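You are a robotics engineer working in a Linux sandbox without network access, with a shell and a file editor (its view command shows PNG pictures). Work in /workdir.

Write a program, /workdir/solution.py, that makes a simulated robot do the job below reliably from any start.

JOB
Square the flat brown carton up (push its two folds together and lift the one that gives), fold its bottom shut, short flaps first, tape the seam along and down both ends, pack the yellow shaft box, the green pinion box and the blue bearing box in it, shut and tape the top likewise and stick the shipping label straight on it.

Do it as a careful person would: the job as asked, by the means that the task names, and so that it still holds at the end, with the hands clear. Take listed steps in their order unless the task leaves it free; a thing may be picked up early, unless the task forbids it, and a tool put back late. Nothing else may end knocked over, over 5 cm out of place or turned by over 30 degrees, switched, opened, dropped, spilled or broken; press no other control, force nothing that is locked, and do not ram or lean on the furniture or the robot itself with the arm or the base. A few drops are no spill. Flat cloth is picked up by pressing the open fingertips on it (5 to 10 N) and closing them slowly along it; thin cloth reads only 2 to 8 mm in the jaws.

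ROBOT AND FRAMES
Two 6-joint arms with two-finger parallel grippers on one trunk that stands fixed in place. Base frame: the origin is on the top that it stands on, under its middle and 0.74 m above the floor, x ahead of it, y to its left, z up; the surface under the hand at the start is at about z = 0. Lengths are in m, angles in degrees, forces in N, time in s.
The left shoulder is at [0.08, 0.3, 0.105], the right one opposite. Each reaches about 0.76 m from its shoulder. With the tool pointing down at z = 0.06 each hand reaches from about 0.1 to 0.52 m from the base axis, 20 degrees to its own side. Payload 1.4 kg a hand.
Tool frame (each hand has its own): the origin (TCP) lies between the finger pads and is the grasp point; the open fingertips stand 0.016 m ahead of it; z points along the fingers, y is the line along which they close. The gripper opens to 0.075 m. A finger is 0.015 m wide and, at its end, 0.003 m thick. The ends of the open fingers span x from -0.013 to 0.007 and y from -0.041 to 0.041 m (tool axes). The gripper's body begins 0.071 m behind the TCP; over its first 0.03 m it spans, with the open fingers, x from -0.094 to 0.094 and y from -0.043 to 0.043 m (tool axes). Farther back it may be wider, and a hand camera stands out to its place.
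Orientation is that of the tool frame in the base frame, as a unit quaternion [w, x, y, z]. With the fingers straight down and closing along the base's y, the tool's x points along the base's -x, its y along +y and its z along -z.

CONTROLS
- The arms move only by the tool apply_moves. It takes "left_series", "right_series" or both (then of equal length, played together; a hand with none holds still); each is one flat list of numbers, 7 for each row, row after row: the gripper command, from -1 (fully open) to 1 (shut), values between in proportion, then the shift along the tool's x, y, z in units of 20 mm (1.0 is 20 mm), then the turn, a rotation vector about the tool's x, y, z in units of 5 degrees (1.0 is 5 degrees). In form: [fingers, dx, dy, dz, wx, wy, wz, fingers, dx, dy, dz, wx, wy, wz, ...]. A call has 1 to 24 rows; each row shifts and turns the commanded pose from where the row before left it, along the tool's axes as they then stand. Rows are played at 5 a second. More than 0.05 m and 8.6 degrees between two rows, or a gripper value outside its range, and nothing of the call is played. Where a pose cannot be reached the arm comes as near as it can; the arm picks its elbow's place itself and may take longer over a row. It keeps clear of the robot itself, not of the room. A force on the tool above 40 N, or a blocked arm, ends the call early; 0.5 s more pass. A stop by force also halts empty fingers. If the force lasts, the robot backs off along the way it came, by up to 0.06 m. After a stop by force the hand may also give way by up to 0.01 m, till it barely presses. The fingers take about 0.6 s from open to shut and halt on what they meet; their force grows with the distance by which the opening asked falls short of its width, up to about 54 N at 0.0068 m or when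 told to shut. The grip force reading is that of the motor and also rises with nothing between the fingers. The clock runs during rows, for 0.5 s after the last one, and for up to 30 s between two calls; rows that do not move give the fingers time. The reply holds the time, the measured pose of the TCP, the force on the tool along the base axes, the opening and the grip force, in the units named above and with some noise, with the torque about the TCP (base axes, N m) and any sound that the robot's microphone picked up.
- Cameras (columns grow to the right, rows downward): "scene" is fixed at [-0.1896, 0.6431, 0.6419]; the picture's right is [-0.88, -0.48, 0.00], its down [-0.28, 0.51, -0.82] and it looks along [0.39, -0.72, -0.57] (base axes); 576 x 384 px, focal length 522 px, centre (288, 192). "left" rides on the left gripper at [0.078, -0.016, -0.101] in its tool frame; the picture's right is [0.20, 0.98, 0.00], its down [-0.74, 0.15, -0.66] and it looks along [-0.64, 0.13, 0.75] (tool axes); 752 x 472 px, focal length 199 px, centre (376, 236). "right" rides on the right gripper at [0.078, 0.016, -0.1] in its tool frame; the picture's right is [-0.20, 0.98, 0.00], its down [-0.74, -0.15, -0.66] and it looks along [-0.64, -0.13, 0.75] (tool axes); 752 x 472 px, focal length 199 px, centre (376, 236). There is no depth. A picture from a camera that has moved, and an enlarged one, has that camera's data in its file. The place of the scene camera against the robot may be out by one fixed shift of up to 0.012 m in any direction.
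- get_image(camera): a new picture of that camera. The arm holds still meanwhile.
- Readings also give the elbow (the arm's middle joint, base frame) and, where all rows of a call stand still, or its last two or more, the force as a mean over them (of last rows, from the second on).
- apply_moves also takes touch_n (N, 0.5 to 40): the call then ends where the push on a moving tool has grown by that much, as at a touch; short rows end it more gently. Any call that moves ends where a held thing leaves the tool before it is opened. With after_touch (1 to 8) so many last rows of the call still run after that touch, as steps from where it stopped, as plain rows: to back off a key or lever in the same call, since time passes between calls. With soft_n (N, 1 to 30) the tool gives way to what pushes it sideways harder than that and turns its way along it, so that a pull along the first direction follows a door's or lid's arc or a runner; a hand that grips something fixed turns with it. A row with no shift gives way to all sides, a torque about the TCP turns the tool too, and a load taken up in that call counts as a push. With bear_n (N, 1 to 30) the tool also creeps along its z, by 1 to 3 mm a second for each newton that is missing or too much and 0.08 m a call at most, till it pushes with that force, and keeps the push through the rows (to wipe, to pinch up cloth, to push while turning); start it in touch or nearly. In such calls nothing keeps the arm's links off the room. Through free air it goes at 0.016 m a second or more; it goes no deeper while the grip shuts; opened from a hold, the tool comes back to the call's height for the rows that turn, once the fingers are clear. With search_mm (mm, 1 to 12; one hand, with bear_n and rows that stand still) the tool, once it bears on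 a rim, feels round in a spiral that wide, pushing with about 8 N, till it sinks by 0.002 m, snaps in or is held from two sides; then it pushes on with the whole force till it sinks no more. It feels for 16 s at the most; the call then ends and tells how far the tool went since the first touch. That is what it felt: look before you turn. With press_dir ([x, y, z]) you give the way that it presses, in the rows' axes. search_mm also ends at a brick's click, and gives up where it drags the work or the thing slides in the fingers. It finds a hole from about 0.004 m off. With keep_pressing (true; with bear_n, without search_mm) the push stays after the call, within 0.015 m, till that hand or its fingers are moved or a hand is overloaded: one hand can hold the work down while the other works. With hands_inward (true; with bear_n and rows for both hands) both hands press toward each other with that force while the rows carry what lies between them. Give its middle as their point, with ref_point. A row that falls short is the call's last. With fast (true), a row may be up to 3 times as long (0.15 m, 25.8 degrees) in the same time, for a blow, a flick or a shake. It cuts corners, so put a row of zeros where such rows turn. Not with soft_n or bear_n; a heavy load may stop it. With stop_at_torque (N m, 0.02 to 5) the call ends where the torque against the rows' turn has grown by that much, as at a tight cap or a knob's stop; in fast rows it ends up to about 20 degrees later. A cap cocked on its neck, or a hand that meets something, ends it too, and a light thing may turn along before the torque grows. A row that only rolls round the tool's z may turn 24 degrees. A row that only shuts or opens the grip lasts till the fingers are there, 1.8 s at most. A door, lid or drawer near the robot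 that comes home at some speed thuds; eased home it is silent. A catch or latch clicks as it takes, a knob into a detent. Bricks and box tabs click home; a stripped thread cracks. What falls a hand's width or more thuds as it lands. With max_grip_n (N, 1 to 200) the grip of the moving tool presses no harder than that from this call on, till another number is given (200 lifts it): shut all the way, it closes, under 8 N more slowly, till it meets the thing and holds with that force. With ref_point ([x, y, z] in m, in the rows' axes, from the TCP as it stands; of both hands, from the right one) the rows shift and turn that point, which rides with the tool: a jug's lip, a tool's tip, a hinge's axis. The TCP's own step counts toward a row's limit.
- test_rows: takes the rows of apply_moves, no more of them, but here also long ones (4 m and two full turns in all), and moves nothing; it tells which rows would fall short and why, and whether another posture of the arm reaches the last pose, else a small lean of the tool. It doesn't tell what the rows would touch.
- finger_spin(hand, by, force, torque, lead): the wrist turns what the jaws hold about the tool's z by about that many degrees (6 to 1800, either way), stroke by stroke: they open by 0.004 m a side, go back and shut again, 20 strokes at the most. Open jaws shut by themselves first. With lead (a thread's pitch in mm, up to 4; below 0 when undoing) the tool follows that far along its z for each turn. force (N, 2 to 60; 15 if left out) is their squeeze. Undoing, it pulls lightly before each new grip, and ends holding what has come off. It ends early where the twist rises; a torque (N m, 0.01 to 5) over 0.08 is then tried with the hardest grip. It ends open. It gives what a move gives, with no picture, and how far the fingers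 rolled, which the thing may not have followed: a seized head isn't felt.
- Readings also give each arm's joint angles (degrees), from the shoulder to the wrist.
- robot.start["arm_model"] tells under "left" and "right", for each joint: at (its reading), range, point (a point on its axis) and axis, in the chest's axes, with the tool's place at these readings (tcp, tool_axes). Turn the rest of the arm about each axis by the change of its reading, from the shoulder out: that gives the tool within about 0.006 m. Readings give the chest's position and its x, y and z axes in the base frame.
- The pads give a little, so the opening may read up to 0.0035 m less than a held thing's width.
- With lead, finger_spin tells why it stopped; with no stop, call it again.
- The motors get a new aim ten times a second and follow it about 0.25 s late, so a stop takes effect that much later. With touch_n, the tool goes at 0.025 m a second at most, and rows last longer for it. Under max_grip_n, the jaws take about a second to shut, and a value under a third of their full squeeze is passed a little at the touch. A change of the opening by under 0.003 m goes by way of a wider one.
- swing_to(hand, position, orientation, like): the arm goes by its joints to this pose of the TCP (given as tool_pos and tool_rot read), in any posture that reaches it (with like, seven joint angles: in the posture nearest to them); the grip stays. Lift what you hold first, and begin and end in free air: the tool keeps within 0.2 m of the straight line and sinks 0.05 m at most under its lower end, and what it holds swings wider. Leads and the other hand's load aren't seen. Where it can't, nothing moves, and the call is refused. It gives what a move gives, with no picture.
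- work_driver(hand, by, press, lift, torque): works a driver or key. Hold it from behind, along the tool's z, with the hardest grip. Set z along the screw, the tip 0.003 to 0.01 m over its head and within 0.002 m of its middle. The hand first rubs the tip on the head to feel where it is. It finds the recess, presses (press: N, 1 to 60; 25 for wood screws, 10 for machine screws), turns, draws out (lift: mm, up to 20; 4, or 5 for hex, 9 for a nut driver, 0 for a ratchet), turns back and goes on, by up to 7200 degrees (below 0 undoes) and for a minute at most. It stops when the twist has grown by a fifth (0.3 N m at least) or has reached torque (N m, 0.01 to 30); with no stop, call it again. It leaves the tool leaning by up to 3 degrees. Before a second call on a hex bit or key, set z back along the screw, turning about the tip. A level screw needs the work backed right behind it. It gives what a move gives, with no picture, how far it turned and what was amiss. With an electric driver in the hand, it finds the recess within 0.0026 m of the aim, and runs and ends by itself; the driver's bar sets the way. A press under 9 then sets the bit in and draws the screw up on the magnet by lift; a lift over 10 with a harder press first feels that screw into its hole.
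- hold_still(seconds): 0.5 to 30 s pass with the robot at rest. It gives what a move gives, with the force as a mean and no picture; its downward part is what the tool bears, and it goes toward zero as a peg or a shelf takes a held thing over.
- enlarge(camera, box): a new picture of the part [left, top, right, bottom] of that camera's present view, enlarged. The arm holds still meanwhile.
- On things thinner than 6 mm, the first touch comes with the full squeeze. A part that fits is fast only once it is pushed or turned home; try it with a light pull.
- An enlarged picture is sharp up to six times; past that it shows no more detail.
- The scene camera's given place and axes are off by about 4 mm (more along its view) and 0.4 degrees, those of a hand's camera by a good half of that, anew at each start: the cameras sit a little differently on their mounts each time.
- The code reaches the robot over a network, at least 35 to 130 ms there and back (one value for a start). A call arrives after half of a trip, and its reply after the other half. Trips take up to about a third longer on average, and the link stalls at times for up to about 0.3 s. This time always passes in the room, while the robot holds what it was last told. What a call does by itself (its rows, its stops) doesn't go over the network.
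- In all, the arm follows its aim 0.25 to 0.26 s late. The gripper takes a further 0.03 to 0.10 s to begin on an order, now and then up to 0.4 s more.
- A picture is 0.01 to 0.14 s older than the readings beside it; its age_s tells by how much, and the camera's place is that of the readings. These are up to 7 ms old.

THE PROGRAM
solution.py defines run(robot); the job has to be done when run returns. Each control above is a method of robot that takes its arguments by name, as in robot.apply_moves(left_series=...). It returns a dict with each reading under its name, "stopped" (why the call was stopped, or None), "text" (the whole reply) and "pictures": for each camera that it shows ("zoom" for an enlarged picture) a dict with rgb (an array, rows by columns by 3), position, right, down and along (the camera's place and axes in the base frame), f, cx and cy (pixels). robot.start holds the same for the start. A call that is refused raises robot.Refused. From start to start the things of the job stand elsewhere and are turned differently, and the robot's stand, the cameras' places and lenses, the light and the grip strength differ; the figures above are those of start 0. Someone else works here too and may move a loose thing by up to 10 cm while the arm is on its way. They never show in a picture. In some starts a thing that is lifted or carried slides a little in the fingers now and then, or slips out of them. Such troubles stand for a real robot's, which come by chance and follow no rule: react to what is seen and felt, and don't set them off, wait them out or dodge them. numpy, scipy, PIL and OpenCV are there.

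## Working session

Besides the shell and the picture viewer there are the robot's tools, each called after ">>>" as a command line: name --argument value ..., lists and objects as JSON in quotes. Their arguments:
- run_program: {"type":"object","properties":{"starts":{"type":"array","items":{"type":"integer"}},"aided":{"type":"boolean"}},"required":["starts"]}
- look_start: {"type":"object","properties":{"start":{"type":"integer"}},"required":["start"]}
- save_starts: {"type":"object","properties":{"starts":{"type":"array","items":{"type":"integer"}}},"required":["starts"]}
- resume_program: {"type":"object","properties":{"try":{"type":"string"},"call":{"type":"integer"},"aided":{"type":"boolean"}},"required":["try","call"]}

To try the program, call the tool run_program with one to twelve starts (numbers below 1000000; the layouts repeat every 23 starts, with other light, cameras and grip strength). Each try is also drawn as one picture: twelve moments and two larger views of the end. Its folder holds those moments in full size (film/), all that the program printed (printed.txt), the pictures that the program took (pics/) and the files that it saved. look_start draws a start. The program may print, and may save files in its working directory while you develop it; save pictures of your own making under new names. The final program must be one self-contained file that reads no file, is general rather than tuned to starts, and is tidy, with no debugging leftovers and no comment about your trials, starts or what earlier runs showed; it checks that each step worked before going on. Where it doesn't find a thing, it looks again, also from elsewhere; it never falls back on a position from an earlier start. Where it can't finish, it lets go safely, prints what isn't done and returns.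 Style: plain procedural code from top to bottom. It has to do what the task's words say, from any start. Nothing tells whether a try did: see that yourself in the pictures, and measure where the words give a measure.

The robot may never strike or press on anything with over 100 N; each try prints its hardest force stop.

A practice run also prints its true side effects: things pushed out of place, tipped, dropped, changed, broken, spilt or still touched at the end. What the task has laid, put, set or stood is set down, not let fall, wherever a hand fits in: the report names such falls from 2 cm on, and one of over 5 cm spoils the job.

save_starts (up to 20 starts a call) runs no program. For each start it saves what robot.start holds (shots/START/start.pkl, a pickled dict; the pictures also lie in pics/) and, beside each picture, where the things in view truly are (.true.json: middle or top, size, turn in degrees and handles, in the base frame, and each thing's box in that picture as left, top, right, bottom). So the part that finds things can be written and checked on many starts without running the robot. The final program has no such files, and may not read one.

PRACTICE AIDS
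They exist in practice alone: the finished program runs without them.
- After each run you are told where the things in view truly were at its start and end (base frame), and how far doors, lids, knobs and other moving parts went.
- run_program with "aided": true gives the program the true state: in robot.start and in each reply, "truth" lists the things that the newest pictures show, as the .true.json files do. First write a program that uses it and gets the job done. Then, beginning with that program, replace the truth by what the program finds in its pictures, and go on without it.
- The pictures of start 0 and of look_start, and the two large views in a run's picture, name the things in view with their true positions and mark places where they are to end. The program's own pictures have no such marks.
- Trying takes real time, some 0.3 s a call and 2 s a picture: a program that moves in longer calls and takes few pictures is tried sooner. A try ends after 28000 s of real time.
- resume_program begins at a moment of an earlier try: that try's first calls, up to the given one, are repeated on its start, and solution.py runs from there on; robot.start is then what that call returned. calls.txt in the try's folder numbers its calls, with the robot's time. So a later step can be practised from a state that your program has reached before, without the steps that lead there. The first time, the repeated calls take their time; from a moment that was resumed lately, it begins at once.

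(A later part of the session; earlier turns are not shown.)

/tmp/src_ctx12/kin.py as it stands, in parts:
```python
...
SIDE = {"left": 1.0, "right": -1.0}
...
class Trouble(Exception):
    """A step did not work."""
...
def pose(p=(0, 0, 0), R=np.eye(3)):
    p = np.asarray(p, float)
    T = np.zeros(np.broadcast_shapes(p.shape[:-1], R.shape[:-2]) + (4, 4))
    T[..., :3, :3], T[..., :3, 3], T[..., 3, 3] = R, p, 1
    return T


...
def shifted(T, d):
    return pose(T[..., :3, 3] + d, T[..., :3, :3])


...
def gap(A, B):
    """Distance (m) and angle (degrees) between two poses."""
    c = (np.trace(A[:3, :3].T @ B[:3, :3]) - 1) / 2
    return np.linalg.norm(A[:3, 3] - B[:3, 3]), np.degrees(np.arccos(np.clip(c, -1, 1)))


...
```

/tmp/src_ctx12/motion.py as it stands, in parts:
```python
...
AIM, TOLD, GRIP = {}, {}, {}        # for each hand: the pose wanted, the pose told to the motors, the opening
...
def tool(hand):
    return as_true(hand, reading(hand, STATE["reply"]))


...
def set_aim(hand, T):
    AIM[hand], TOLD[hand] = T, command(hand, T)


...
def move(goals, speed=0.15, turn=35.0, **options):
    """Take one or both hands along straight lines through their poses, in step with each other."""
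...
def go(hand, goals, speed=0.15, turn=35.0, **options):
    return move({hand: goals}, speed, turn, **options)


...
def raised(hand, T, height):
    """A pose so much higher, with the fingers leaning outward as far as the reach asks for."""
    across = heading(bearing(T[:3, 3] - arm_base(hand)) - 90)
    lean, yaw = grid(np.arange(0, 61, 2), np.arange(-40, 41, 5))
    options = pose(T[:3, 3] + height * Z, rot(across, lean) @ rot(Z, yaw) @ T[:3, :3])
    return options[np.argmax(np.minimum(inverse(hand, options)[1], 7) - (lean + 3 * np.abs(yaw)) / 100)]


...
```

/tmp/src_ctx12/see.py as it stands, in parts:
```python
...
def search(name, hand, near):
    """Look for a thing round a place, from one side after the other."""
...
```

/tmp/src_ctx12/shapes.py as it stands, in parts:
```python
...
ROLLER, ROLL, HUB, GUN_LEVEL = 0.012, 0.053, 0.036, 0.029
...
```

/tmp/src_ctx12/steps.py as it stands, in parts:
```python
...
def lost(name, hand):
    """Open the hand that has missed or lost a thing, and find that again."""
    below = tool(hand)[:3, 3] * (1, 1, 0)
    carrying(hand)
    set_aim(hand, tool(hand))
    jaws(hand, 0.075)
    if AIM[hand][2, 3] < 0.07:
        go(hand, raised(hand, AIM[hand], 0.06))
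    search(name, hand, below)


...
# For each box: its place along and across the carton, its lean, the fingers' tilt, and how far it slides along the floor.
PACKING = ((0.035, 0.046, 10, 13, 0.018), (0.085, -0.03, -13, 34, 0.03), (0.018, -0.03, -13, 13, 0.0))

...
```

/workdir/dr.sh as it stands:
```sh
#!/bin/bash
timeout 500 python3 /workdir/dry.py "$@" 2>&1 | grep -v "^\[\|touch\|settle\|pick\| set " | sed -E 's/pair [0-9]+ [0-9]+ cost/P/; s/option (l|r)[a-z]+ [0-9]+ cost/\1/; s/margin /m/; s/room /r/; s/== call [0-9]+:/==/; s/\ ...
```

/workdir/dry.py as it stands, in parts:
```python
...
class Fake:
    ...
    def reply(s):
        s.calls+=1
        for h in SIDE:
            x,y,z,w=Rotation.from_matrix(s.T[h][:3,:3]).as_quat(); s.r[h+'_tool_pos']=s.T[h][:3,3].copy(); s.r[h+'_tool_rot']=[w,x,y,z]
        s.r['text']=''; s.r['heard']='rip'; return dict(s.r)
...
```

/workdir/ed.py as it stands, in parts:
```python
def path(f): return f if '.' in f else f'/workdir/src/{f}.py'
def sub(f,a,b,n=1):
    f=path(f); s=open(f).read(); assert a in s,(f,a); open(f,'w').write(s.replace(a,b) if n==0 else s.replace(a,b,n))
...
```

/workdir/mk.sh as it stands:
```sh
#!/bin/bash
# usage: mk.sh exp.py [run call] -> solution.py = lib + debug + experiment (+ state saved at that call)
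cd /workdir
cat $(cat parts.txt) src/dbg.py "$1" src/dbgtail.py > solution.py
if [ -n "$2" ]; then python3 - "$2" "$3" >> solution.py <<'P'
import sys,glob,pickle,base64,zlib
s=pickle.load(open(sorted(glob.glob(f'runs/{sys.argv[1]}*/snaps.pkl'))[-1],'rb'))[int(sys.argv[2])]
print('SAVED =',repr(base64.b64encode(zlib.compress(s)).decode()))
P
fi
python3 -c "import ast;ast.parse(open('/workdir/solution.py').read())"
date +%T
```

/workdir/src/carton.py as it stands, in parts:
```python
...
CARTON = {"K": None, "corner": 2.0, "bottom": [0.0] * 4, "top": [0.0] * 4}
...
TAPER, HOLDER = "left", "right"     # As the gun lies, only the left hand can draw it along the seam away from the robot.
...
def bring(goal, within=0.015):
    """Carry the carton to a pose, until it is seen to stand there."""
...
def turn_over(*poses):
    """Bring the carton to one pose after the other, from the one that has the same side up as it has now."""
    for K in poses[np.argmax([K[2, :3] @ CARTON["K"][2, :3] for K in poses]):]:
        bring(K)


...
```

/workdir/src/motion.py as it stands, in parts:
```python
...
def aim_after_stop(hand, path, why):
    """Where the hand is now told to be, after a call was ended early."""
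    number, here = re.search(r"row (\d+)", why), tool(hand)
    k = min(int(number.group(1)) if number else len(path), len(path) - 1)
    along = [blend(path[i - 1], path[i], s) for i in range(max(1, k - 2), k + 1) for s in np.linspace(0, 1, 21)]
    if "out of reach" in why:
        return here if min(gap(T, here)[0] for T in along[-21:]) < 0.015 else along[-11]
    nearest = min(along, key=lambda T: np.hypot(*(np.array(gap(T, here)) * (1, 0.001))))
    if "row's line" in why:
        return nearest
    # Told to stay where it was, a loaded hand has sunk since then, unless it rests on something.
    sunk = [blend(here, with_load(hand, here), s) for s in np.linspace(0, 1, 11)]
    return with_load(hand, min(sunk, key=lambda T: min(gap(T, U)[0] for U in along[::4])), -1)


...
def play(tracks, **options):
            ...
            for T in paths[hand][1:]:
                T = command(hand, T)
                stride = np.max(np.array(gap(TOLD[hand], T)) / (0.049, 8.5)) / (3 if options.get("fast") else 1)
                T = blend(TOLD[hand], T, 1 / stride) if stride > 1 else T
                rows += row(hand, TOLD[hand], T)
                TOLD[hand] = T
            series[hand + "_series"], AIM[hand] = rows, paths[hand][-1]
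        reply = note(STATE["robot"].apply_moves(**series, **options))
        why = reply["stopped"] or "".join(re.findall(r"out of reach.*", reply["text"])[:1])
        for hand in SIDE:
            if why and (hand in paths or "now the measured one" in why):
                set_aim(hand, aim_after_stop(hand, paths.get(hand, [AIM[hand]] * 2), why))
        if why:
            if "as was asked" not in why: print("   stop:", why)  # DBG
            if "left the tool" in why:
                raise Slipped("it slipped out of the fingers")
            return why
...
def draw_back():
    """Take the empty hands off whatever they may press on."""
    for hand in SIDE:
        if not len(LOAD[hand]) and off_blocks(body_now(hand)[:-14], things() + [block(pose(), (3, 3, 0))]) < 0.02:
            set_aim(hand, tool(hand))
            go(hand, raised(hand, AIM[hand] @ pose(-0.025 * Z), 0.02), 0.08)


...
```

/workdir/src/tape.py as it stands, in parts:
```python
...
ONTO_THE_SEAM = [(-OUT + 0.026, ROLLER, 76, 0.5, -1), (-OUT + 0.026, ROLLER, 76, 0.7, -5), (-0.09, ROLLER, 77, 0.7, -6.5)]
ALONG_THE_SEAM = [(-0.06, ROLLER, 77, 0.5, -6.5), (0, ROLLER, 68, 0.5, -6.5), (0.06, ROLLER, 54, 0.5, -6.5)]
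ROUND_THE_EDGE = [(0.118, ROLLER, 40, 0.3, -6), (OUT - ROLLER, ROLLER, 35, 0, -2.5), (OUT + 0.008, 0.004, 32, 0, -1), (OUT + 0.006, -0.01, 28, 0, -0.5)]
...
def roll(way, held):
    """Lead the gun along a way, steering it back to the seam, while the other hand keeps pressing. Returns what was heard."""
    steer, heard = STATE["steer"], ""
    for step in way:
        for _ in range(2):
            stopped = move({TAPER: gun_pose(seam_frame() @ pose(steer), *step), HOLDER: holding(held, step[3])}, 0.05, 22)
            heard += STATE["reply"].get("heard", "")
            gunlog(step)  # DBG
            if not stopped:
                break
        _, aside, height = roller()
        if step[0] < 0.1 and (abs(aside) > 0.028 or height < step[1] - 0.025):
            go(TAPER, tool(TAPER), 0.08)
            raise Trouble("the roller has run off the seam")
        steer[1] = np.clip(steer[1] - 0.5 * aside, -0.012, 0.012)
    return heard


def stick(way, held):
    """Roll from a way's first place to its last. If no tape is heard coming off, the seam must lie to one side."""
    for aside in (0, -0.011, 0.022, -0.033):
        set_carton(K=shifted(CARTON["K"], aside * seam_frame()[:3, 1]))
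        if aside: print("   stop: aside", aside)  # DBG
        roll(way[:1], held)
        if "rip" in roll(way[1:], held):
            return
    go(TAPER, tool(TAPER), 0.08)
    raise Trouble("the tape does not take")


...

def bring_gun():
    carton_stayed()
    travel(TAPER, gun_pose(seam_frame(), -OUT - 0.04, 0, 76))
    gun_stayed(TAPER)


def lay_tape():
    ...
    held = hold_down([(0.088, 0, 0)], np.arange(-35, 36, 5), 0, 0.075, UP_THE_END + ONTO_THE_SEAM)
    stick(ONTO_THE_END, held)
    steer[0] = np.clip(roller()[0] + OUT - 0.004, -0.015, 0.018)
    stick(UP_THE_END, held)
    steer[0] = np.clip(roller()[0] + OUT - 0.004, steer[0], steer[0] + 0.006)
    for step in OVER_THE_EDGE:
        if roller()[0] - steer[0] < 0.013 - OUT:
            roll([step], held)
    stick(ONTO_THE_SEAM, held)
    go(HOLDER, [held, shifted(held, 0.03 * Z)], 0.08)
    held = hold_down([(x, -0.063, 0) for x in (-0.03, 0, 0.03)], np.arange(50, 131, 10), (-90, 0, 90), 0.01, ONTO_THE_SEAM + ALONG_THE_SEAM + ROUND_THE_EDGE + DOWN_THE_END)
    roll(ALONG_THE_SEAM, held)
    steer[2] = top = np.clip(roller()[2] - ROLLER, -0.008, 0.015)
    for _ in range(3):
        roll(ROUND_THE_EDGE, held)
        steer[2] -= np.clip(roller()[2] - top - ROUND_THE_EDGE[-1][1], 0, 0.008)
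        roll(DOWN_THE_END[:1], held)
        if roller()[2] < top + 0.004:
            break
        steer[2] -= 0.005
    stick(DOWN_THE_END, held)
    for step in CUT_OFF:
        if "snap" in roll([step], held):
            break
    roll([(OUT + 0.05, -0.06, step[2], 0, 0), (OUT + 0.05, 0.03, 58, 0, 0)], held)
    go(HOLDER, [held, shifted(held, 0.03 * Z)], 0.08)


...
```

```bash
cd /workdir && W=150 ./lg.sh 073_start88 | grep -A9 ": trouble" | cut -c1-140; grep -h "TEXT.*out of reach" runs/0[67]*/log.txt | sed -E 's/[0-9.]+/N/g' | sort | uniq -c | sort -rn | cut -c1-230 | head; cat src/dbg.py | sed -n 1,60p
```

```text
== call 262: trouble
 saw tape gun left [.251 .441] .88 err [0 5] .8
 settle right .035 7.3
 settle right .017 1.7
 carton .94 c87 err [-1 -1  0] [0 0 1] c-1.5
 carton .89 c87 err [-1 -1  0] [ 0  0 -1] c-1.5
 pair 10 1680 cost .45 .19 room .173
[441] squeeze: l[-15 30 -17] 7d r[9 -9 -7] 3d | K[.239 .004 .138] yaw17 up-z~1 c88 b[90,90,90,90]
[442] half: l[-16 32 -16] 7d r[9 -8 -7] 3d | K[.245 .004 .138] yaw21 up-z~1 c88 b[90,90,90,90]
[444] carried: l[-16 32 -17] 7d r[10 -9 -7] 3d | K[.251 .004 .138] yaw25 up-z~1 c88 b[90,90,90,90]
--
== call 508: trouble
 saw tape gun left [.246 .442] .90 err [1 5] .2
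 settle right .037 8.8
 settle right .012 5.3
 carton .88 c87 err [-2 -2  1] [0 0 0] c-1.5
 flaps [90, 90, 90, 90] [90, 50, 90, 90] 4.8
 carton .92 c90 err [-1 -3  1] [ 0  0 -1] c1.0
 pair 1711 303 cost .56 .23 room .168
[877] squeeze: l[-20 25 -14] 8d r[9 -10 -7] 3d | K[.272 -.056 .052] yaw-153 up+z~0 c88 b[90,90?,90,90?] t[91,41,88,53]
[878] half: l[-17 22 -13] 7d r[12 -12 -6] 4d | K[.265 -.028 .052] yaw-154 up+z~0 c88 b[90,90?,90,90?] t[91,41,88,53]
     27    TEXT N left hand out of reach, approached as far as the arm can: row N (row N: the arm would meet the other arm; short by N m and N degrees)
      7    TEXT N right hand out of reach, approached as far as the arm can: row N (row N: the arm would meet the other arm; short by N m and N degrees)
      5    TEXT N right hand out of reach, approached as far as the arm can: row N (row N: the arm would meet the robot's body; short by N m and N degrees)
      4    TEXT N right hand out of reach, approached as far as the arm can: row N (row N: joint N at its end (N is at the shoulder); short by N m and N degrees)
      4    TEXT N left hand out of reach, approached as far as the arm can: row N (row N: the arm would meet the robot's body; short by N m and N degrees)
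      2    TEXT N left hand out of reach, approached as far as the arm can: row N (row N: the arm would meet the other arm; short by N m and N degrees) / the right forearm leant on something, up to N N
      1    TEXT N right hand out of reach, approached as far as the arm can: row N (row N: the arm can't take that pose from this posture; short by N m and N degrees)
      1    TEXT N left hand out of reach, approached as far as the arm can: row N (row N: the arm can't take that pose from this posture; short by N m and N degrees)

import time, pickle, json
np.set_printoptions(precision=4, suppress=True, linewidth=200)
T0 = time.time()
import builtins
def print(*a):
    with open('log.txt', 'a') as f: builtins.print(*a, file=f)
SEEN = {}
def truth():
    t = {t['name'].replace('flat brown carton','c'): t for t in STATE.get('truth') or []}
    return t
_note = note
def note(reply):
    if 'truth' in reply:
        STATE['truth'] = reply['truth']; SEEN.update(truth())
    odd = [l for l in reply['text'].splitlines() if not re.match(r'(heard: (rip|snap|, )*$|clock|left_|right_|chest|stopped|stops so far|(left|right) joints allow)', l)]
    if odd: print('   TEXT', f"{reply['clock']:.0f}", ' / '.join(odd)[:300])
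    return _note(reply)
REC = []
_play = play
def play(tracks, **o):
    snap(STATE['robot'].n)
    why = _play(tracks, **o)
    r = STATE['reply']
    for h in tracks: REC.append((h, r['clock'], AIM[h], tool(h), r[h+'_ft_force'], r[h+'_ft_torque'], why))
    return why
WN = ('right','front','left','back')
CT = dict(corner=2.0, bottom=[0.]*4, top=[0.]*4)
def true_carton():
    """K, corner, bottom, top from the truth"""
    t = truth()
    for n in ('left','right','back'):
        if f'c {n} wall' in t: CT['corner'] = 180 - t[f'c {n} wall']['now'] if n == 'back' else t[f'c {n} wall']['now']
    for e in ('bottom','top'):
        for k, n in enumerate(WN):
            if f'c {n} {e} flap' in t: CT[e][k] = t[f'c {n} {e} flap']['now']
    B = carton_blocks(pose(), CT['corner'], CT['bottom'], CT['top']); a, b = [], []
    for k, n in enumerate(WN):
        w = t.get('c' if n == 'front' else f'c {n} wall')
        if w: a.append(B[k][0][:3,3]); b.append(w['centre'])
        for j, e, s in ((4,'bottom',-1),(8,'top',1)):
            w = t.get(f'c {n} {e} flap')
            if w:
                a += [B[j+k][0][:3,3], at(B[j+k][0], -s*FLAP/2*Z)]; b += [w['centre'], w['pivot']]
    if len(a) >= 4:
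        a, b = np.array(a), np.array(b)
        if np.linalg.svd(a - a.mean(0))[1][1] > 0.03:
            R, rs = Rotation.align_vectors(b - b.mean(0), a - a.mean(0)); R = R.as_matrix()
            CT['K'] = pose(b.mean(0) - R @ a.mean(0), R); CT['res'] = rs; CT['fresh'] = True
            return CT
    CT['fresh'] = False
    return CT
def cs():
    c = true_carton(); t = truth()
    if not c['fresh']: return '(no carton)'
    K = c['K']; f = lambda e: ','.join(f"{c[e][k]:.0f}" + ('' if f'c {n} {e} flap' in t else '?') for k, n in enumerate(WN))
    up = K[2,:3]; k = np.argmax(np.abs(up))
    return f"K{K[:3,3].round(3)} yaw{bearing(K[:3,0] if k else K[:3,1]):.0f} up{'+' if up[k]>0 else '-'}{'xyz'[k]}~{np.degrees(np.arccos(min(1,abs(up[k])))):.0f} c{c['corner']:.0f} b[{f('bottom')}] t[{f('top')}]" + (f" RES{c['res']:.3f}" if c['res'] > 0.008 else '')
def sh(tag, hands=('left','right'), things=True):
    r = STATE['reply']
```

```bash
cd /workdir && rm -rf /tmp/src_ctx13 && cp -r src /tmp/src_ctx13 && cat ed.py && python3 - <<'P'
exec(open('/workdir/ed.py').read())
sub('steps','PACKING = ((0.035, 0.046, 10, 13, 0.018)','PACKING = ((0.045, 0.046, 10, 13, 0.028)') if 'PACKING =' in open('src/steps.py').read() else sub('carton','PACKING = ((0.035, 0.046, 10, 13, 0.018)','PACKING = ((0.045, 0.046, 10, 13, 0.028)')
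sub('carton','''    for K in poses[np.argmax([K[2, :3] @ CARTON["K"][2, :3] for K in poses]):]:
        bring(K)
''','''    first = np.argmax([K[2, :3] @ CARTON["K"][2, :3] for K in poses])
    bring(poses[first])
    for before, K in zip(poses[first:], poses[first + 1:]):
        try:
            bring(K)
        except NoRoom:
            bring(shifted(before, 0.02 * X), 0.01)
            bring(K)
''')
sub('motion','''    if "out of reach" in why:
        return here if min(gap(T, here)[0] for T in along[-21:]) < 0.015 else along[-11]
''','''    if "out of reach" in why:
        short = re.search(hand + r" hand out of reach.*?short by ([\\d.]+) m", why)
        if not short:
            return path[k]
        reached = min(along[-21:], key=lambda T: abs(gap(T, path[k])[0] - float(short.group(1))))
        return here if gap(reached, here)[0] < 0.015 + float(short.group(1)) else reached
''')
sub('motion','''"".join(re.findall(r"out of reach.*", reply["text"])[:1])''','''"\\n".join(re.findall(r"\\w+ hand out of reach.*", reply["text"]))''')
sub('motion','''    """Take the empty hands off whatever they may press on."""
    for hand in SIDE:
''','''    """Stop pressing, and take the empty hands off whatever they may touch."""
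    move({hand: tool(hand) for hand in SIDE}, 0.08)
    for hand in SIDE:
''')
sub('motion','''            set_aim(hand, tool(hand))
            go(hand, raised(hand, AIM[hand] @ pose(-0.025 * Z), 0.02), 0.08)''','''            go(hand, raised(hand, AIM[hand] @ pose(-0.025 * Z), 0.02), 0.08)''')
sub('tape','''            go(TAPER, tool(TAPER), 0.08)
            raise Trouble("the roller''','''            raise Trouble("the roller''')
sub('tape','''    go(TAPER, tool(TAPER), 0.08)
    raise Trouble("the tape does''','''    raise Trouble("the tape does''')
sub('tape','''    stick(ONTO_THE_SEAM, held)
    go(HOLDER, [held, shifted(held, 0.03 * Z)], 0.08)
''','''    stick(ONTO_THE_SEAM, held)
    lift_off(held, HANDLE_BACK)
''')
sub('tape','''0.03, 58, 0, 0)], held)
    go(HOLDER, [held, shifted(held, 0.03 * Z)], 0.08)
''','''0.03, 58, 0, 0)], held)
    lift_off(held)
''')
sub('tape','''ALONG_THE_SEAM =''','''HANDLE_BACK = [(-0.09, ROLLER, slope, 0.5, -5) for slope in (83, 89)]
ALONG_THE_SEAM =''')
sub('tape','''def bring_gun():''','''def lift_off(held, dodges=()):
    """Take the free hand off the carton. If the other arm is in its way, that tries some other stands."""
    for dodge in (*dodges, None):
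        if not go(HOLDER, [held, shifted(held, 0.03 * Z)], 0.08):
            return
        if dodge:
            roll([dodge], held)
    raise Trouble("the arms are in each other's way")


def bring_gun():''')
P
grep -h "stopped: \|stop: " runs/0[67]*/log.txt | sed -E 's/[0-9.]+/N/g' | sort | uniq -c | sort -rn | cut -c1-200 | head -20; grep -rh "out of reach" runs/073_start69/calls.txt | head -2 | cut -c1-300
```

```text
def path(f): return f if '.' in f else f'/workdir/src/{f}.py'
def sub(f,a,b,n=1):
    f=path(f); s=open(f).read(); assert a in s,(f,a); open(f,'w').write(s.replace(a,b) if n==0 else s.replace(a,b,n))
def cut(f,a,b,new=''):
    """replace from the start of a up to the start of b (or the end)"""
    f=path(f); s=open(f).read(); i=s.index(a); j=s.index(b,i+1) if b else len(s); open(f,'w').write(s[:i]+new+s[j:])
     28    stop: stopped in row N (left hand): the arm was blocked; the commanded pose is now the measured one
     26    stop: out of reach, approached as far as the arm can: row N (row N: the arm would meet the other arm; short by N m and N degrees)
     19    stop: stopped in row N (right hand): the arm was blocked (hand on something outside); the commanded pose is now the measured one
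     14    stop: stopped in row N (right hand): the force on the tool passed its limit at N N (the readings are from after the stop); the commanded pose is now the measured one
     13    stop: stopped in row N (left hand): the force on the tool passed its limit at N N (the readings are from after the stop); the commanded pose is now the measured one
     11    stop: out of reach
      9    stop: out of reach, approached as far as the arm can: row N (row N: the arm would meet the robot's body; short by N m and N degrees)
      6    stop: aside -N
      4    stop: out of reach, approached as far as the arm can: row N (row N: joint N at its end (N is at the shoulder); short by N m and N degrees)
      3    stop: stopped in row N (right hand): the held thing left the tool; the commanded pose is now the measured one
      2    stop: stopped in row N (left hand): the held thing left the tool; the commanded pose is now the measured one
      2    stop: aside N
      1    stop: stopped in row N (left hand): the arm was blocked (arm near the other arm); the commanded pose is now the measured one
      1    stop: out of reach, approached as far as the arm can: row N (row N: the arm can't take that pose from this posture; short by N m and N degrees)
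```

```bash
cd /workdir && grep -l "stop: out of reach$" runs/0[67]*/log.txt | tr '\n' ' '; echo; grep -h "short by" runs/07*/log.txt | grep TEXT | sed -E 's/.*\(row/row/' | cut -c1-140; cat exp/e33.py; cat src/pictures.py src/calibrate.py
```

```text
runs/062_start17/log.txt runs/062_start8/log.txt runs/067_start11/log.txt runs/067_start15/log.txt 
row 3: the arm would meet the other arm; short by 0.008 m and 2.0 degrees)
row 1: the arm would meet the other arm; short by 0.008 m and 2.0 degrees)
row 1: the arm would meet the other arm; short by 0.008 m and 1.0 degrees)
row 1: the arm would meet the other arm; short by 0.009 m and 2.0 degrees)
row 1: the arm would meet the other arm; short by 0.015 m and 3.0 degrees)
row 1: the arm can't take that pose from this posture; short by 0.0 m and 3.0 degrees)
row 3: the arm would meet the robot's body; short by 0.005 m and 0.0 degrees)
row 5: the arm would meet the robot's body; short by 0.009 m and 0.0 degrees)
row 4: the arm would meet the robot's body; short by 0.007 m and 0.0 degrees)
row 1: the arm would meet the robot's body; short by 0.005 m and 0.0 degrees)
row 1: the arm would meet the other arm; short by 0.015 m and 3.0 degrees)
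STATE['patience']=2


# ---------------------------------------------------------------- pictures

CAMERA_ERROR = {camera: pose() for camera in ("left", "right", "scene")}


def given_pose(picture):
    R = np.column_stack([picture["right"], picture["down"], picture["along"]])
    return pose(picture["position"], Rotation.from_matrix(R).as_matrix())


def camera_pose(picture):
    """Where the camera truly was, as far as that is known by now."""
    camera, T = picture["camera"], given_pose(picture)
    if camera in SIDE:
        T = as_true(camera, T @ inv(EYE[camera])) @ EYE[camera]
    return T @ CAMERA_ERROR[camera]


def project(picture, points):
    p = at(inv(picture["pose"]), points)
    return p[..., :2] / np.maximum(p[..., 2:], 1e-3) * picture["f"] + (picture["cx"] - 0.5, picture["cy"] - 0.5)


def rays(picture, pixels):
    xy = (np.asarray(pixels, float) - (picture["cx"] - 0.5, picture["cy"] - 0.5)) / picture["f"]
    return np.concatenate([xy, np.ones_like(xy[..., :1])], -1) @ picture["pose"][:3, :3].T


def on_level(picture, pixels, height):
    d, eye = rays(picture, pixels), picture["pose"][:3, 3]
    return eye + d * ((height - eye[2]) / np.minimum(d[..., 2:], -1e-3))


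def covered(picture, balls):
    """The pixels on which some balls show."""
    mask = np.zeros(picture["rgb"].shape[:2], np.uint8)
    balls = balls[at(inv(picture["pose"]), balls[:, :3])[:, 2] > 1.2 * balls[:, 3]]
    rims = frame(balls[:, :3] - picture["pose"][:3, 3], picture["pose"][:3, 1]) @ heading(np.arange(0, 360, 30)).T
    for ball, rim in zip(balls, rims):
        cv2.fillConvexPoly(mask, np.int32(np.clip(project(picture, ball[:3] + ball[3] * rim.T), -9000, 9000)), 1)
    return mask > 0


def take(camera, box=None):
    """A new picture, with the camera's true pose and the pixels that the robot itself may hide."""
    robot = STATE["robot"]
    if camera in SIDE and not STATE["still"]:
        pause(0.5)
    if box is None:
        reply = robot.get_image(camera=camera)
    else:
        reply = robot.enlarge(camera=camera, box=[int(round(v)) for v in box])
    if "truth" in reply: STATE["truth"] = reply["truth"]; SEEN.update(truth())  # DBG
    return prepared(dict(reply["pictures"][camera if box is None else "zoom"], camera=camera))


def prepared(picture):
    camera = picture["camera"]
    picture["pose"] = camera_pose(picture)
    parts = [body_now(hand) + (0, 0, 0, 0.005 if hand == camera else 0.012) for hand in SIDE]
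    picture["robot"] = covered(picture, np.vstack(parts + [foot_balls(hand) for hand in SIDE] + [MAST]))
    return picture


def scene_near(place, size):
    """The scene camera's picture, enlarged round a place."""
    whole = STATE["scene"]
    centre = np.array([whole["cx"], whole["cy"]])
    half = centre * min(1.0, size / 2 * whole["f"] / whole["cy"] / np.linalg.norm(whole["pose"][:3, 3] - place))
    middle = np.clip(project(whole, place), half, 2 * centre - half)
    return take("scene", [*(middle - half), *(middle + half)])


def overview():
    """Pictures of the work place from both hands at rest."""
    for hand in SIDE:
        travel(hand, rest_pose(hand))
    return [take(hand) for hand in SIDE]


def look(hand, eye, target):
    """Take a hand's camera near a place and picture a target from there, clear of the fingers."""
    toward, tilt, roll, k = grid(np.arange(0, 360, 20), np.arange(0, 91, 15), np.arange(-120, 121, 30), range(5))
    easy = arm_base(hand) + 0.2 * heading(bearing(target - arm_base(hand))) + 0.22 * Z
    eyes = eye + np.outer((0, 0.15, 0.35, 0.6, 1), easy - eye)[k]
    options = placing(eyes, pointing(toward, tilt, roll), EYE[hand][:3, 3])
    seen = np.einsum("nji,nj->ni", (options @ EYE[hand])[:, :3, :3], unit(target - eyes))
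    extra = 6 * (1 - seen @ unit((0, -0.42, 1))) + 0.3 * k
    travel(hand, best_option(hand, options[extra < 2, None], GRIP[hand], None, [body_now(OTHER[hand])], extra[extra < 2], ())[0])
    return take(hand)


# ---------------------------------------------------------------- finding the arms' own errors
# The motors read a few degrees off. Marks in the room that show in two pictures from one hand
# tell how its camera has truly moved, and thereby these errors.

JOINT_DOUBT = np.array([0.25, 0.25, 0.25, 3.0, 1.3, 1.6])


def landmarks(picture):
    """Directions and descriptors of marks, found where the wide picture is redrawn true to angles."""
    u, v = np.meshgrid(np.arange(-420, 420) / 700, np.arange(-340, 340) / 700)
    depth = np.maximum(1 - u * u - v * v, 0.01) / 2 / picture["f"]
    columns, rows = np.float32(u / depth + picture["cx"] - 0.5), np.float32(v / depth + picture["cy"] - 0.5)
    grey = cv2.remap(cv2.cvtColor(picture["rgb"], cv2.COLOR_RGB2GRAY), columns, rows, cv2.INTER_CUBIC)
    usable = cv2.erode(cv2.remap(np.uint8(~picture["robot"]), columns, rows, cv2.INTER_NEAREST), np.ones((9, 9)))
    points, descriptors = cv2.SIFT_create(1500, contrastThreshold=0.015).detectAndCompute(grey, usable)
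    uv = (np.reshape([p.pt for p in points], (-1, 2)) - (420.25, 340.25)) / 700
    return unit(np.column_stack([2 * uv, 1 - np.sum(uv ** 2, 1)])), np.float32(unit(np.sqrt(descriptors))) if points else None


def shared_marks(pictures):
    """For marks that show in two pictures: the numbers of these, and the directions in either."""
    marks, found = [landmarks(p) for p in pictures], []
    for i, j in zip(*np.triu_indices(len(pictures), 1)):
        if min(len(marks[i][0]), len(marks[j][0])) > 20:
            unlike = 1 - marks[i][1] @ marks[j][1].T
            partner, (best, second) = unlike.argmin(1), np.partition(unlike, 1, axis=1)[:, :2].T
            sure = np.flatnonzero((best < np.minimum(0.05, 0.55 * second)) & (unlike.argmin(0)[partner] == range(len(partner))))
            found += [(i, j, marks[i][0][k], marks[j][0][partner[k]]) for k in sure if len(sure) >= 20]
    if len(found) < 300:
        raise Trouble("the hand cameras see too little of the room")
    return [np.array(column) for column in zip(*found)]


def set_errors(hand, errors):
    """The motors' zero is such that the tool's place is read rightly in the posture in which the robot starts."""
    JOINT_ERROR[hand], BASE_ERROR[hand] = errors, np.zeros(3)
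    BASE_ERROR[hand] = HOME[hand][:3, 3] - as_true(hand, HOME[hand])[:3, 3]
    AIM[hand] = as_true(hand, TOLD[hand])


def solve_errors(pictures):
    """Find the errors with which the two rays to each mark meet. Returns the places where they clearly do."""
    i, j, first, second = shared_marks(pictures)

    def sight_lines():
        eyes = np.array([camera_pose(p) for p in pictures])
        return eyes[i, :3, 3], eyes[j, :3, 3], np.einsum("nij,nj->ni", eyes[i, :3, :3], first), np.einsum("nij,nj->ni", eyes[j, :3, :3], second)

    def misses(x):
        for hand, part in zip(SIDE, x.reshape(2, -1)):
            set_errors(hand, part[:6] * JOINT_DOUBT)
            CAMERA_ERROR[hand] = pose(0.002 * part[6:9], turned_by(0.004 * part[9:]))
        here, there, a, b = sight_lines()
        across = unit(here - there)
        return np.sum(np.cross(a, b) * across, 1) / np.sqrt(2.001 - np.sum(a * across, 1) ** 2 - np.sum(b * across, 1) ** 2)

    x = np.zeros(24)
    for scale in (0.04, 0.025, 0.015, 0.008, 0.004, 0.003, 0.002, 0.002):
        now = misses(x)
        weights = 0.3 / scale / (1 + (now / scale) ** 2)
        slopes = np.array([(misses(x + 0.01 * e) - now) * 100 * weights for e in np.eye(24)])
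        x = x - np.linalg.solve(slopes @ slopes.T + np.eye(24), slopes @ (weights * now) + x)
    print("   calibration", len(i), np.mean(np.abs(misses(x)) < 0.003).round(2), *[JOINT_ERROR[h].round(1) for h in SIDE])  # DBG
    if np.mean(np.abs(misses(x)) < 0.003) < 0.35:
        raise Trouble("the pictures of the room don't agree")
    here, there, a, b = sight_lines()
    normal = np.cross(a, b)
    spread = np.sum(normal ** 2, 1) + 1e-9
    places = here + a * (np.sum(np.cross(there - here, b) * normal, 1) / spread)[:, None]
    return places[(spread > 0.02) & (np.abs(misses(x)) < 0.006)]


def look_round():
    """Picture the room and the table from high postures of both arms, and learn the arms' errors from that.

    Returns the pictures and the places of marks in them."""
    postures = [(10, -20, 85, 85, 0, 0), (55, -20, 85, 85, 0, 0), (65, -20, 80, 65, 0, 80), (25, -20, 80, 65, 0, 80),
                (10, -20, 85, 80, 40, 0), (10, -20, 85, 80, -40, 0), (-35, -20, 85, 85, 0, 0), (-35, -20, 80, 60, 0, 0),
                (-20, -20, 80, 65, 0, -80), (25, -20, 80, 65, 0, -80), rest_pose("left")]
    pictures = []
    for hand in SIDE:
        q = inverse(hand, AIM[hand])[0]
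        travel(hand, (q[0], *postures[0][1:5], q[5]))
        for q in postures:
            travel(hand, mirrored(hand, q))
            pictures.append(take(hand))
    marks = solve_errors(pictures)
    return [dict(p, pose=camera_pose(p)) for p in pictures], marks
```

```bash
cd /workdir && ./dr.sh 12 -q 2>&1 | tail -4; ./mk.sh exp/e33.py
```

```text
 P 3.45 .34 r0.024|12 clock 850 calls 413 cpu 22|
10:23:20
```

>>> run_program --starts '[92,97,99,101,102,103,106,107,108,110,112,113]' --aided true

```text
start 92: the program ran to its end; ended at 1074 s after 664 calls; force stops 0; side effects: none; picture: runs/074_start92/film.png
truly, at the start (base frame, m): flat brown carton middle [0.122, -0.063, 0.002], turned -94.0 degrees; yellow shaft box middle [0.245, 0.159, 0.017], turned -124.0 degrees; flat brown carton inside top [0.078, -0.059, 0.089], turned -94.0 degrees; green pinion box middle [0.118, 0.117, 0.015], turned 154.0 degrees; blue bearing box middle [0.033, 0.128, 0.01], turned 166.0 degrees; shipping label middle [0.223, -0.472, 0.075], turned -99.0 degrees; label feeder middle [0.256, -0.477, 0.038], turned -99.0 degrees; red tape gun middle [0.067, -0.528, 0.029], turned 86.0 degrees; flat brown carton right top flap middle [0.196, -0.274, 0.005], turned to -0.0 degrees (shut 90.0, open 0.0); flat brown carton back top flap middle [0.203, -0.239, 0.012], turned to 0.0 degrees (shut 90.0, open 0.0); flat brown carton right wall middle [0.107, -0.267, 0.005], turned to 2.0 degrees (shut 90.0, open 0.0); flat brown carton back wall middle [0.109, -0.232, 0.012], turned to 178.0 degrees (shut 90.0, open 0.0); flat brown carton back bottom flap middle [0.016, -0.225, 0.012], turned to 0.0 degrees (shut 90.0, open 0.0); leaflet middle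 [0.387, -0.154, 0.133], turned -94.0 degrees; flat brown carton left top flap middle [0.215, -0.035, 0.009], turned to 0.0 degrees (shut 90.0, open 0.0); flat brown carton front top flap middle [0.216, -0.07, 0.002], turned to 0.0 degrees (shut 90.0, open 0.0)
truly, at the end (base frame, m): flat brown carton middle [0.137, 0.219, 0.052], turned 73.0 degrees; shipping label middle [0.168, 0.203, 0.105], turned -12.0 degrees; flat brown carton right top flap middle [0.243, 0.27, 0.099], turned to 89.9 degrees (shut 90.0, open 0.0); flat brown carton back top flap middle [0.262, 0.182, 0.103], turned to 90.0 degrees (shut 90.0, open 0.0); flat brown carton front top flap middle [0.179, 0.207, 0.103], turned to 90.2 degrees (shut 90.0, open 0.0); flat brown carton left top flap middle [0.198, 0.119, 0.099], turned to 89.9 degrees (shut 90.0, open 0.0); flat brown carton right wall middle [0.256, 0.311, 0.052], turned to 89.9 degrees (shut 90.0, open 0.0); leaflet middle [0.384, -0.155, 0.133], turned -94.0 degrees; flat brown carton back wall middle [0.304, 0.17, 0.052], turned to 90.1 degrees (shut 90.0, open 0.0); flat brown carton left wall middle [0.186, 0.078, 0.052], turned to 89.9 degrees (shut 90.0, open 0.0); label feeder middle [0.256, -0.477, 0.038], turned -98.0 degrees
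truly, parts that move: flat brown carton right top flap turns from 90 (shut) to 0 (open) degrees: -0 at the start, -0 to 127.7 on the way, 89.9 at the end; flat brown carton back top flap turns from 90 (shut) to 0 (open) degrees: 0 at the start, 0 to 90.3 on the way, 90 at the end; flat brown carton right wall turns from 90 (shut) to 0 (open) degrees: 2 at the start, 2 to 95 on the way, 89.9 at the end; flat brown carton back wall turns from 90 (shut) to 0 (open) degrees: 178 at the start, 45 to 178 on the way, 90.1 at the end; flat brown carton back bottom flap turns from 90 (shut) to 0 (open) degrees: 0 at the start, -1.5 to 90.3 on the way, 90 at the end; flat brown carton left top flap turns from 90 (shut) to 0 (open) degrees: 0 at the start, 0 to 149.4 on the way, 89.9 at the end; flat brown carton front top flap turns from 90 (shut) to 0 (open) degrees: 0 at the start, -1.1 to 90.3 on the way, 90.2 at the end; flat brown carton left wall turns from 90 (shut) to 0 (open) degrees: 2 at the start, 2 to 135 on the way, 89.9 at the end

start 97: the program ran to its end; ended at 886 s after 519 calls; force stops 0; side effects: spares carton right is still touched; spares gun is still touched; picture: runs/074_start97/film.png
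truly, at the start (base frame, m): flat brown carton middle [0.316, 0.24, 0.002], turned 101.0 degrees; yellow shaft box middle [0.191, 0.015, 0.017], turned -5.0 degrees; flat brown carton inside top [0.359, 0.249, 0.089], turned 101.0 degrees; green pinion box middle [0.181, -0.083, 0.015], turned -57.0 degrees; blue bearing box middle [0.326, -0.017, 0.01], turned 109.0 degrees; shipping label middle [0.085, 0.606, 0.075], turned 89.0 degrees; flat brown carton front bottom flap middle [0.408, 0.258, 0.002], turned to 0.0 degrees (shut 90.0, open 0.0); flat brown carton left bottom flap middle [0.411, 0.223, 0.009], turned to 0.0 degrees (shut 90.0, open 0.0); flat brown carton left wall middle [0.322, 0.206, 0.009], turned to 2.0 degrees (shut 90.0, open 0.0); flat brown carton back bottom flap middle [0.374, 0.425, 0.012], turned to 0.0 degrees (shut 90.0, open 0.0); flat brown carton back wall middle [0.282, 0.407, 0.012], turned to 178.0 degrees (shut 90.0, open 0.0); flat brown carton front top flap middle [0.224, 0.222, 0.002], turned to 0.0 degrees (shut 90.0, open 0.0); flat brown carton left top flap middle [0.234, 0.188, 0.009], turned to 0.0 degrees (shut 90.0, open 0.0); flat brown carton back top flap middle [0.19, 0.388, 0.012], turned to 0.0 degrees (shut 90.0, open 0.0); red tape gun middle [0.264, 0.67, 0.029], turned -90.0 degrees
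truly, at the end (base frame, m): flat brown carton middle [0.185, -0.175, 0.052], turned -177.0 degrees; yellow shaft box middle [0.211, -0.04, 0.024], turned -176.0 degrees; green pinion box middle [0.256, -0.122, 0.022], turned 3.0 degrees; shipping label middle [0.085, 0.606, 0.075], turned 89.0 degrees; red tape gun middle [0.089, -0.08, 0.252], turned -131.0 degrees; flat brown carton left top flap middle [0.257, -0.086, 0.101], turned to 87.8 degrees (shut 90.0, open 0.0); flat brown carton back top flap middle [0.174, -0.031, 0.135], turned to 42.0 degrees (shut 90.0, open 0.0); flat brown carton left wall middle [0.3, -0.082, 0.053], turned to 88.6 degrees (shut 90.0, open 0.0); flat brown carton front top flap middle [0.184, -0.149, 0.137], turned to 37.9 degrees (shut 90.0, open 0.0); flat brown carton right top flap middle [0.099, -0.092, 0.089], turned to 104.0 degrees (shut 90.0, open 0.0); flat brown carton back wall middle [0.172, -0.002, 0.053], turned to 91.4 degrees (shut 90.0, open 0.0); flat brown carton left bottom flap middle [0.257, -0.086, 0.006], turned to 89.7 degrees (shut 90.0, open 0.0); flat brown carton right wall middle [0.057, -0.095, 0.052], turned to 88.6 degrees (shut 90.0, open 0.0); flat brown carton front bottom flap middle [0.183, -0.132, 0.002], turned to 89.9 degrees (shut 90.0, open 0.0); flat brown carton right bottom flap middle [0.1, -0.092, 0.006], turned to 89.7 degrees (shut 90.0, open 0.0)
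truly, parts that move: flat brown carton front bottom flap turns from 90 (shut) to 0 (open) degrees: 0 at the start, -1.5 to 90.3 on the way, 89.9 at the end; flat brown carton left bottom flap turns from 90 (shut) to 0 (open) degrees: 0 at the start, 0 to 147.8 on the way, 89.7 at the end; flat brown carton left wall turns from 90 (shut) to 0 (open) degrees: 2 at the start, 2 to 135 on the way, 88.6 at the end; flat brown carton back bottom flap turns from 90 (shut) to 0 (open) degrees: 0 at the start, -1.5 to 90.3 on the way, 90 at the end; flat brown carton back wall turns from 90 (shut) to 0 (open) degrees: 178 at the start, 45 to 178 on the way, 91.4 at the end; flat brown carton front top flap turns from 90 (shut) to 0 (open) degrees: 0 at the start, 0 to 90.3 on the way, 37.9 at the end; flat brown carton left top flap turns from 90 (shut) to 0 (open) degrees: 0 at the start, -0.3 to 127.3 on the way, 87.8 at the end; flat brown carton back top flap turns from 90 (shut) to 0 (open) degrees: 0 at the start, -1.5 to 90.3 on the way, 42 at the end

start 99: the program ran to its end; ended at 912 s after 549 calls; force stops 0; side effects: none; picture: runs/074_start99/film.png
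truly, at the start (base frame, m): yellow shaft box middle [0.212, -0.026, 0.017], turned -76.0 degrees; flat brown carton inside top [0.28, 0.205, 0.089], turned 90.0 degrees; green pinion box middle [0.277, -0.183, 0.015], turned 127.0 degrees; blue bearing box middle [0.177, -0.158, 0.01], turned -85.0 degrees; shipping label middle [0.092, 0.6, 0.075], turned 90.0 degrees; flat brown carton back bottom flap middle [0.329, 0.375, 0.012], turned to 0.0 degrees (shut 90.0, open 0.0); flat brown carton front bottom flap middle [0.329, 0.205, 0.002], turned to 0.0 degrees (shut 90.0, open 0.0); flat brown carton left bottom flap middle [0.325, 0.17, 0.009], turned to 0.0 degrees (shut 90.0, open 0.0); flat brown carton back wall middle [0.235, 0.375, 0.012], turned to 178.0 degrees (shut 90.0, open 0.0); flat brown carton left wall middle [0.235, 0.17, 0.009], turned to 2.0 degrees (shut 90.0, open 0.0); flat brown carton back top flap middle [0.141, 0.375, 0.012], turned to 0.0 degrees (shut 90.0, open 0.0); flat brown carton front top flap middle [0.141, 0.205, 0.002], turned to 0.0 degrees (shut 90.0, open 0.0); flat brown carton left top flap middle [0.145, 0.17, 0.009], turned to 0.0 degrees (shut 90.0, open 0.0); red tape gun middle [0.28, 0.686, 0.029], turned -82.0 degrees
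truly, at the end (base frame, m): flat brown carton middle [0.285, -0.073, 0.052], turned -155.0 degrees; shipping label middle [0.248, -0.034, 0.105], turned -63.0 degrees; flat brown carton front top flap middle [0.267, -0.034, 0.103], turned to 90.2 degrees (shut 90.0, open 0.0); flat brown carton back top flap middle [0.228, 0.045, 0.103], turned to 90.0 degrees (shut 90.0, open 0.0); flat brown carton left top flap middle [0.319, 0.038, 0.099], turned to 89.9 degrees (shut 90.0, open 0.0); flat brown carton right top flap middle [0.176, -0.027, 0.098], turned to 91.1 degrees (shut 90.0, open 0.0); flat brown carton back wall middle [0.21, 0.084, 0.052], turned to 90.8 degrees (shut 90.0, open 0.0); flat brown carton left wall middle [0.358, 0.057, 0.052], turned to 89.2 degrees (shut 90.0, open 0.0)
truly, parts that move: flat brown carton back bottom flap turns from 90 (shut) to 0 (open) degrees: 0 at the start, 0 to 90.3 on the way, 90 at the end; flat brown carton front bottom flap turns from 90 (shut) to 0 (open) degrees: 0 at the start, 0 to 90.3 on the way, 90 at the end; flat brown carton left bottom flap turns from 90 (shut) to 0 (open) degrees: 0 at the start, 0 to 147.4 on the way, 89.7 at the end; flat brown carton back wall turns from 90 (shut) to 0 (open) degrees: 178 at the start, 45 to 178 on the way, 90.8 at the end; flat brown carton left wall turns from 90 (shut) to 0 (open) degrees: 2 at the start, 2 to 135 on the way, 89.2 at the end; flat brown carton back top flap turns from 90 (shut) to 0 (open) degrees: 0 at the start, -1.2 to 90.3 on the way, 90 at the end; flat brown carton front top flap turns from 90 (shut) to 0 (open) degrees: 0 at the start, 0 to 90.3 on the way, 90.2 at the end; flat brown carton left top flap turns from 90 (shut) to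 0 (open) degrees: 0 at the start, 0 to 124.4 on the way, 89.9 at the end

start 101: the program ran to its end; ended at 849 s after 524 calls; force stops 0; side effects: none; picture: runs/074_start101/film.png
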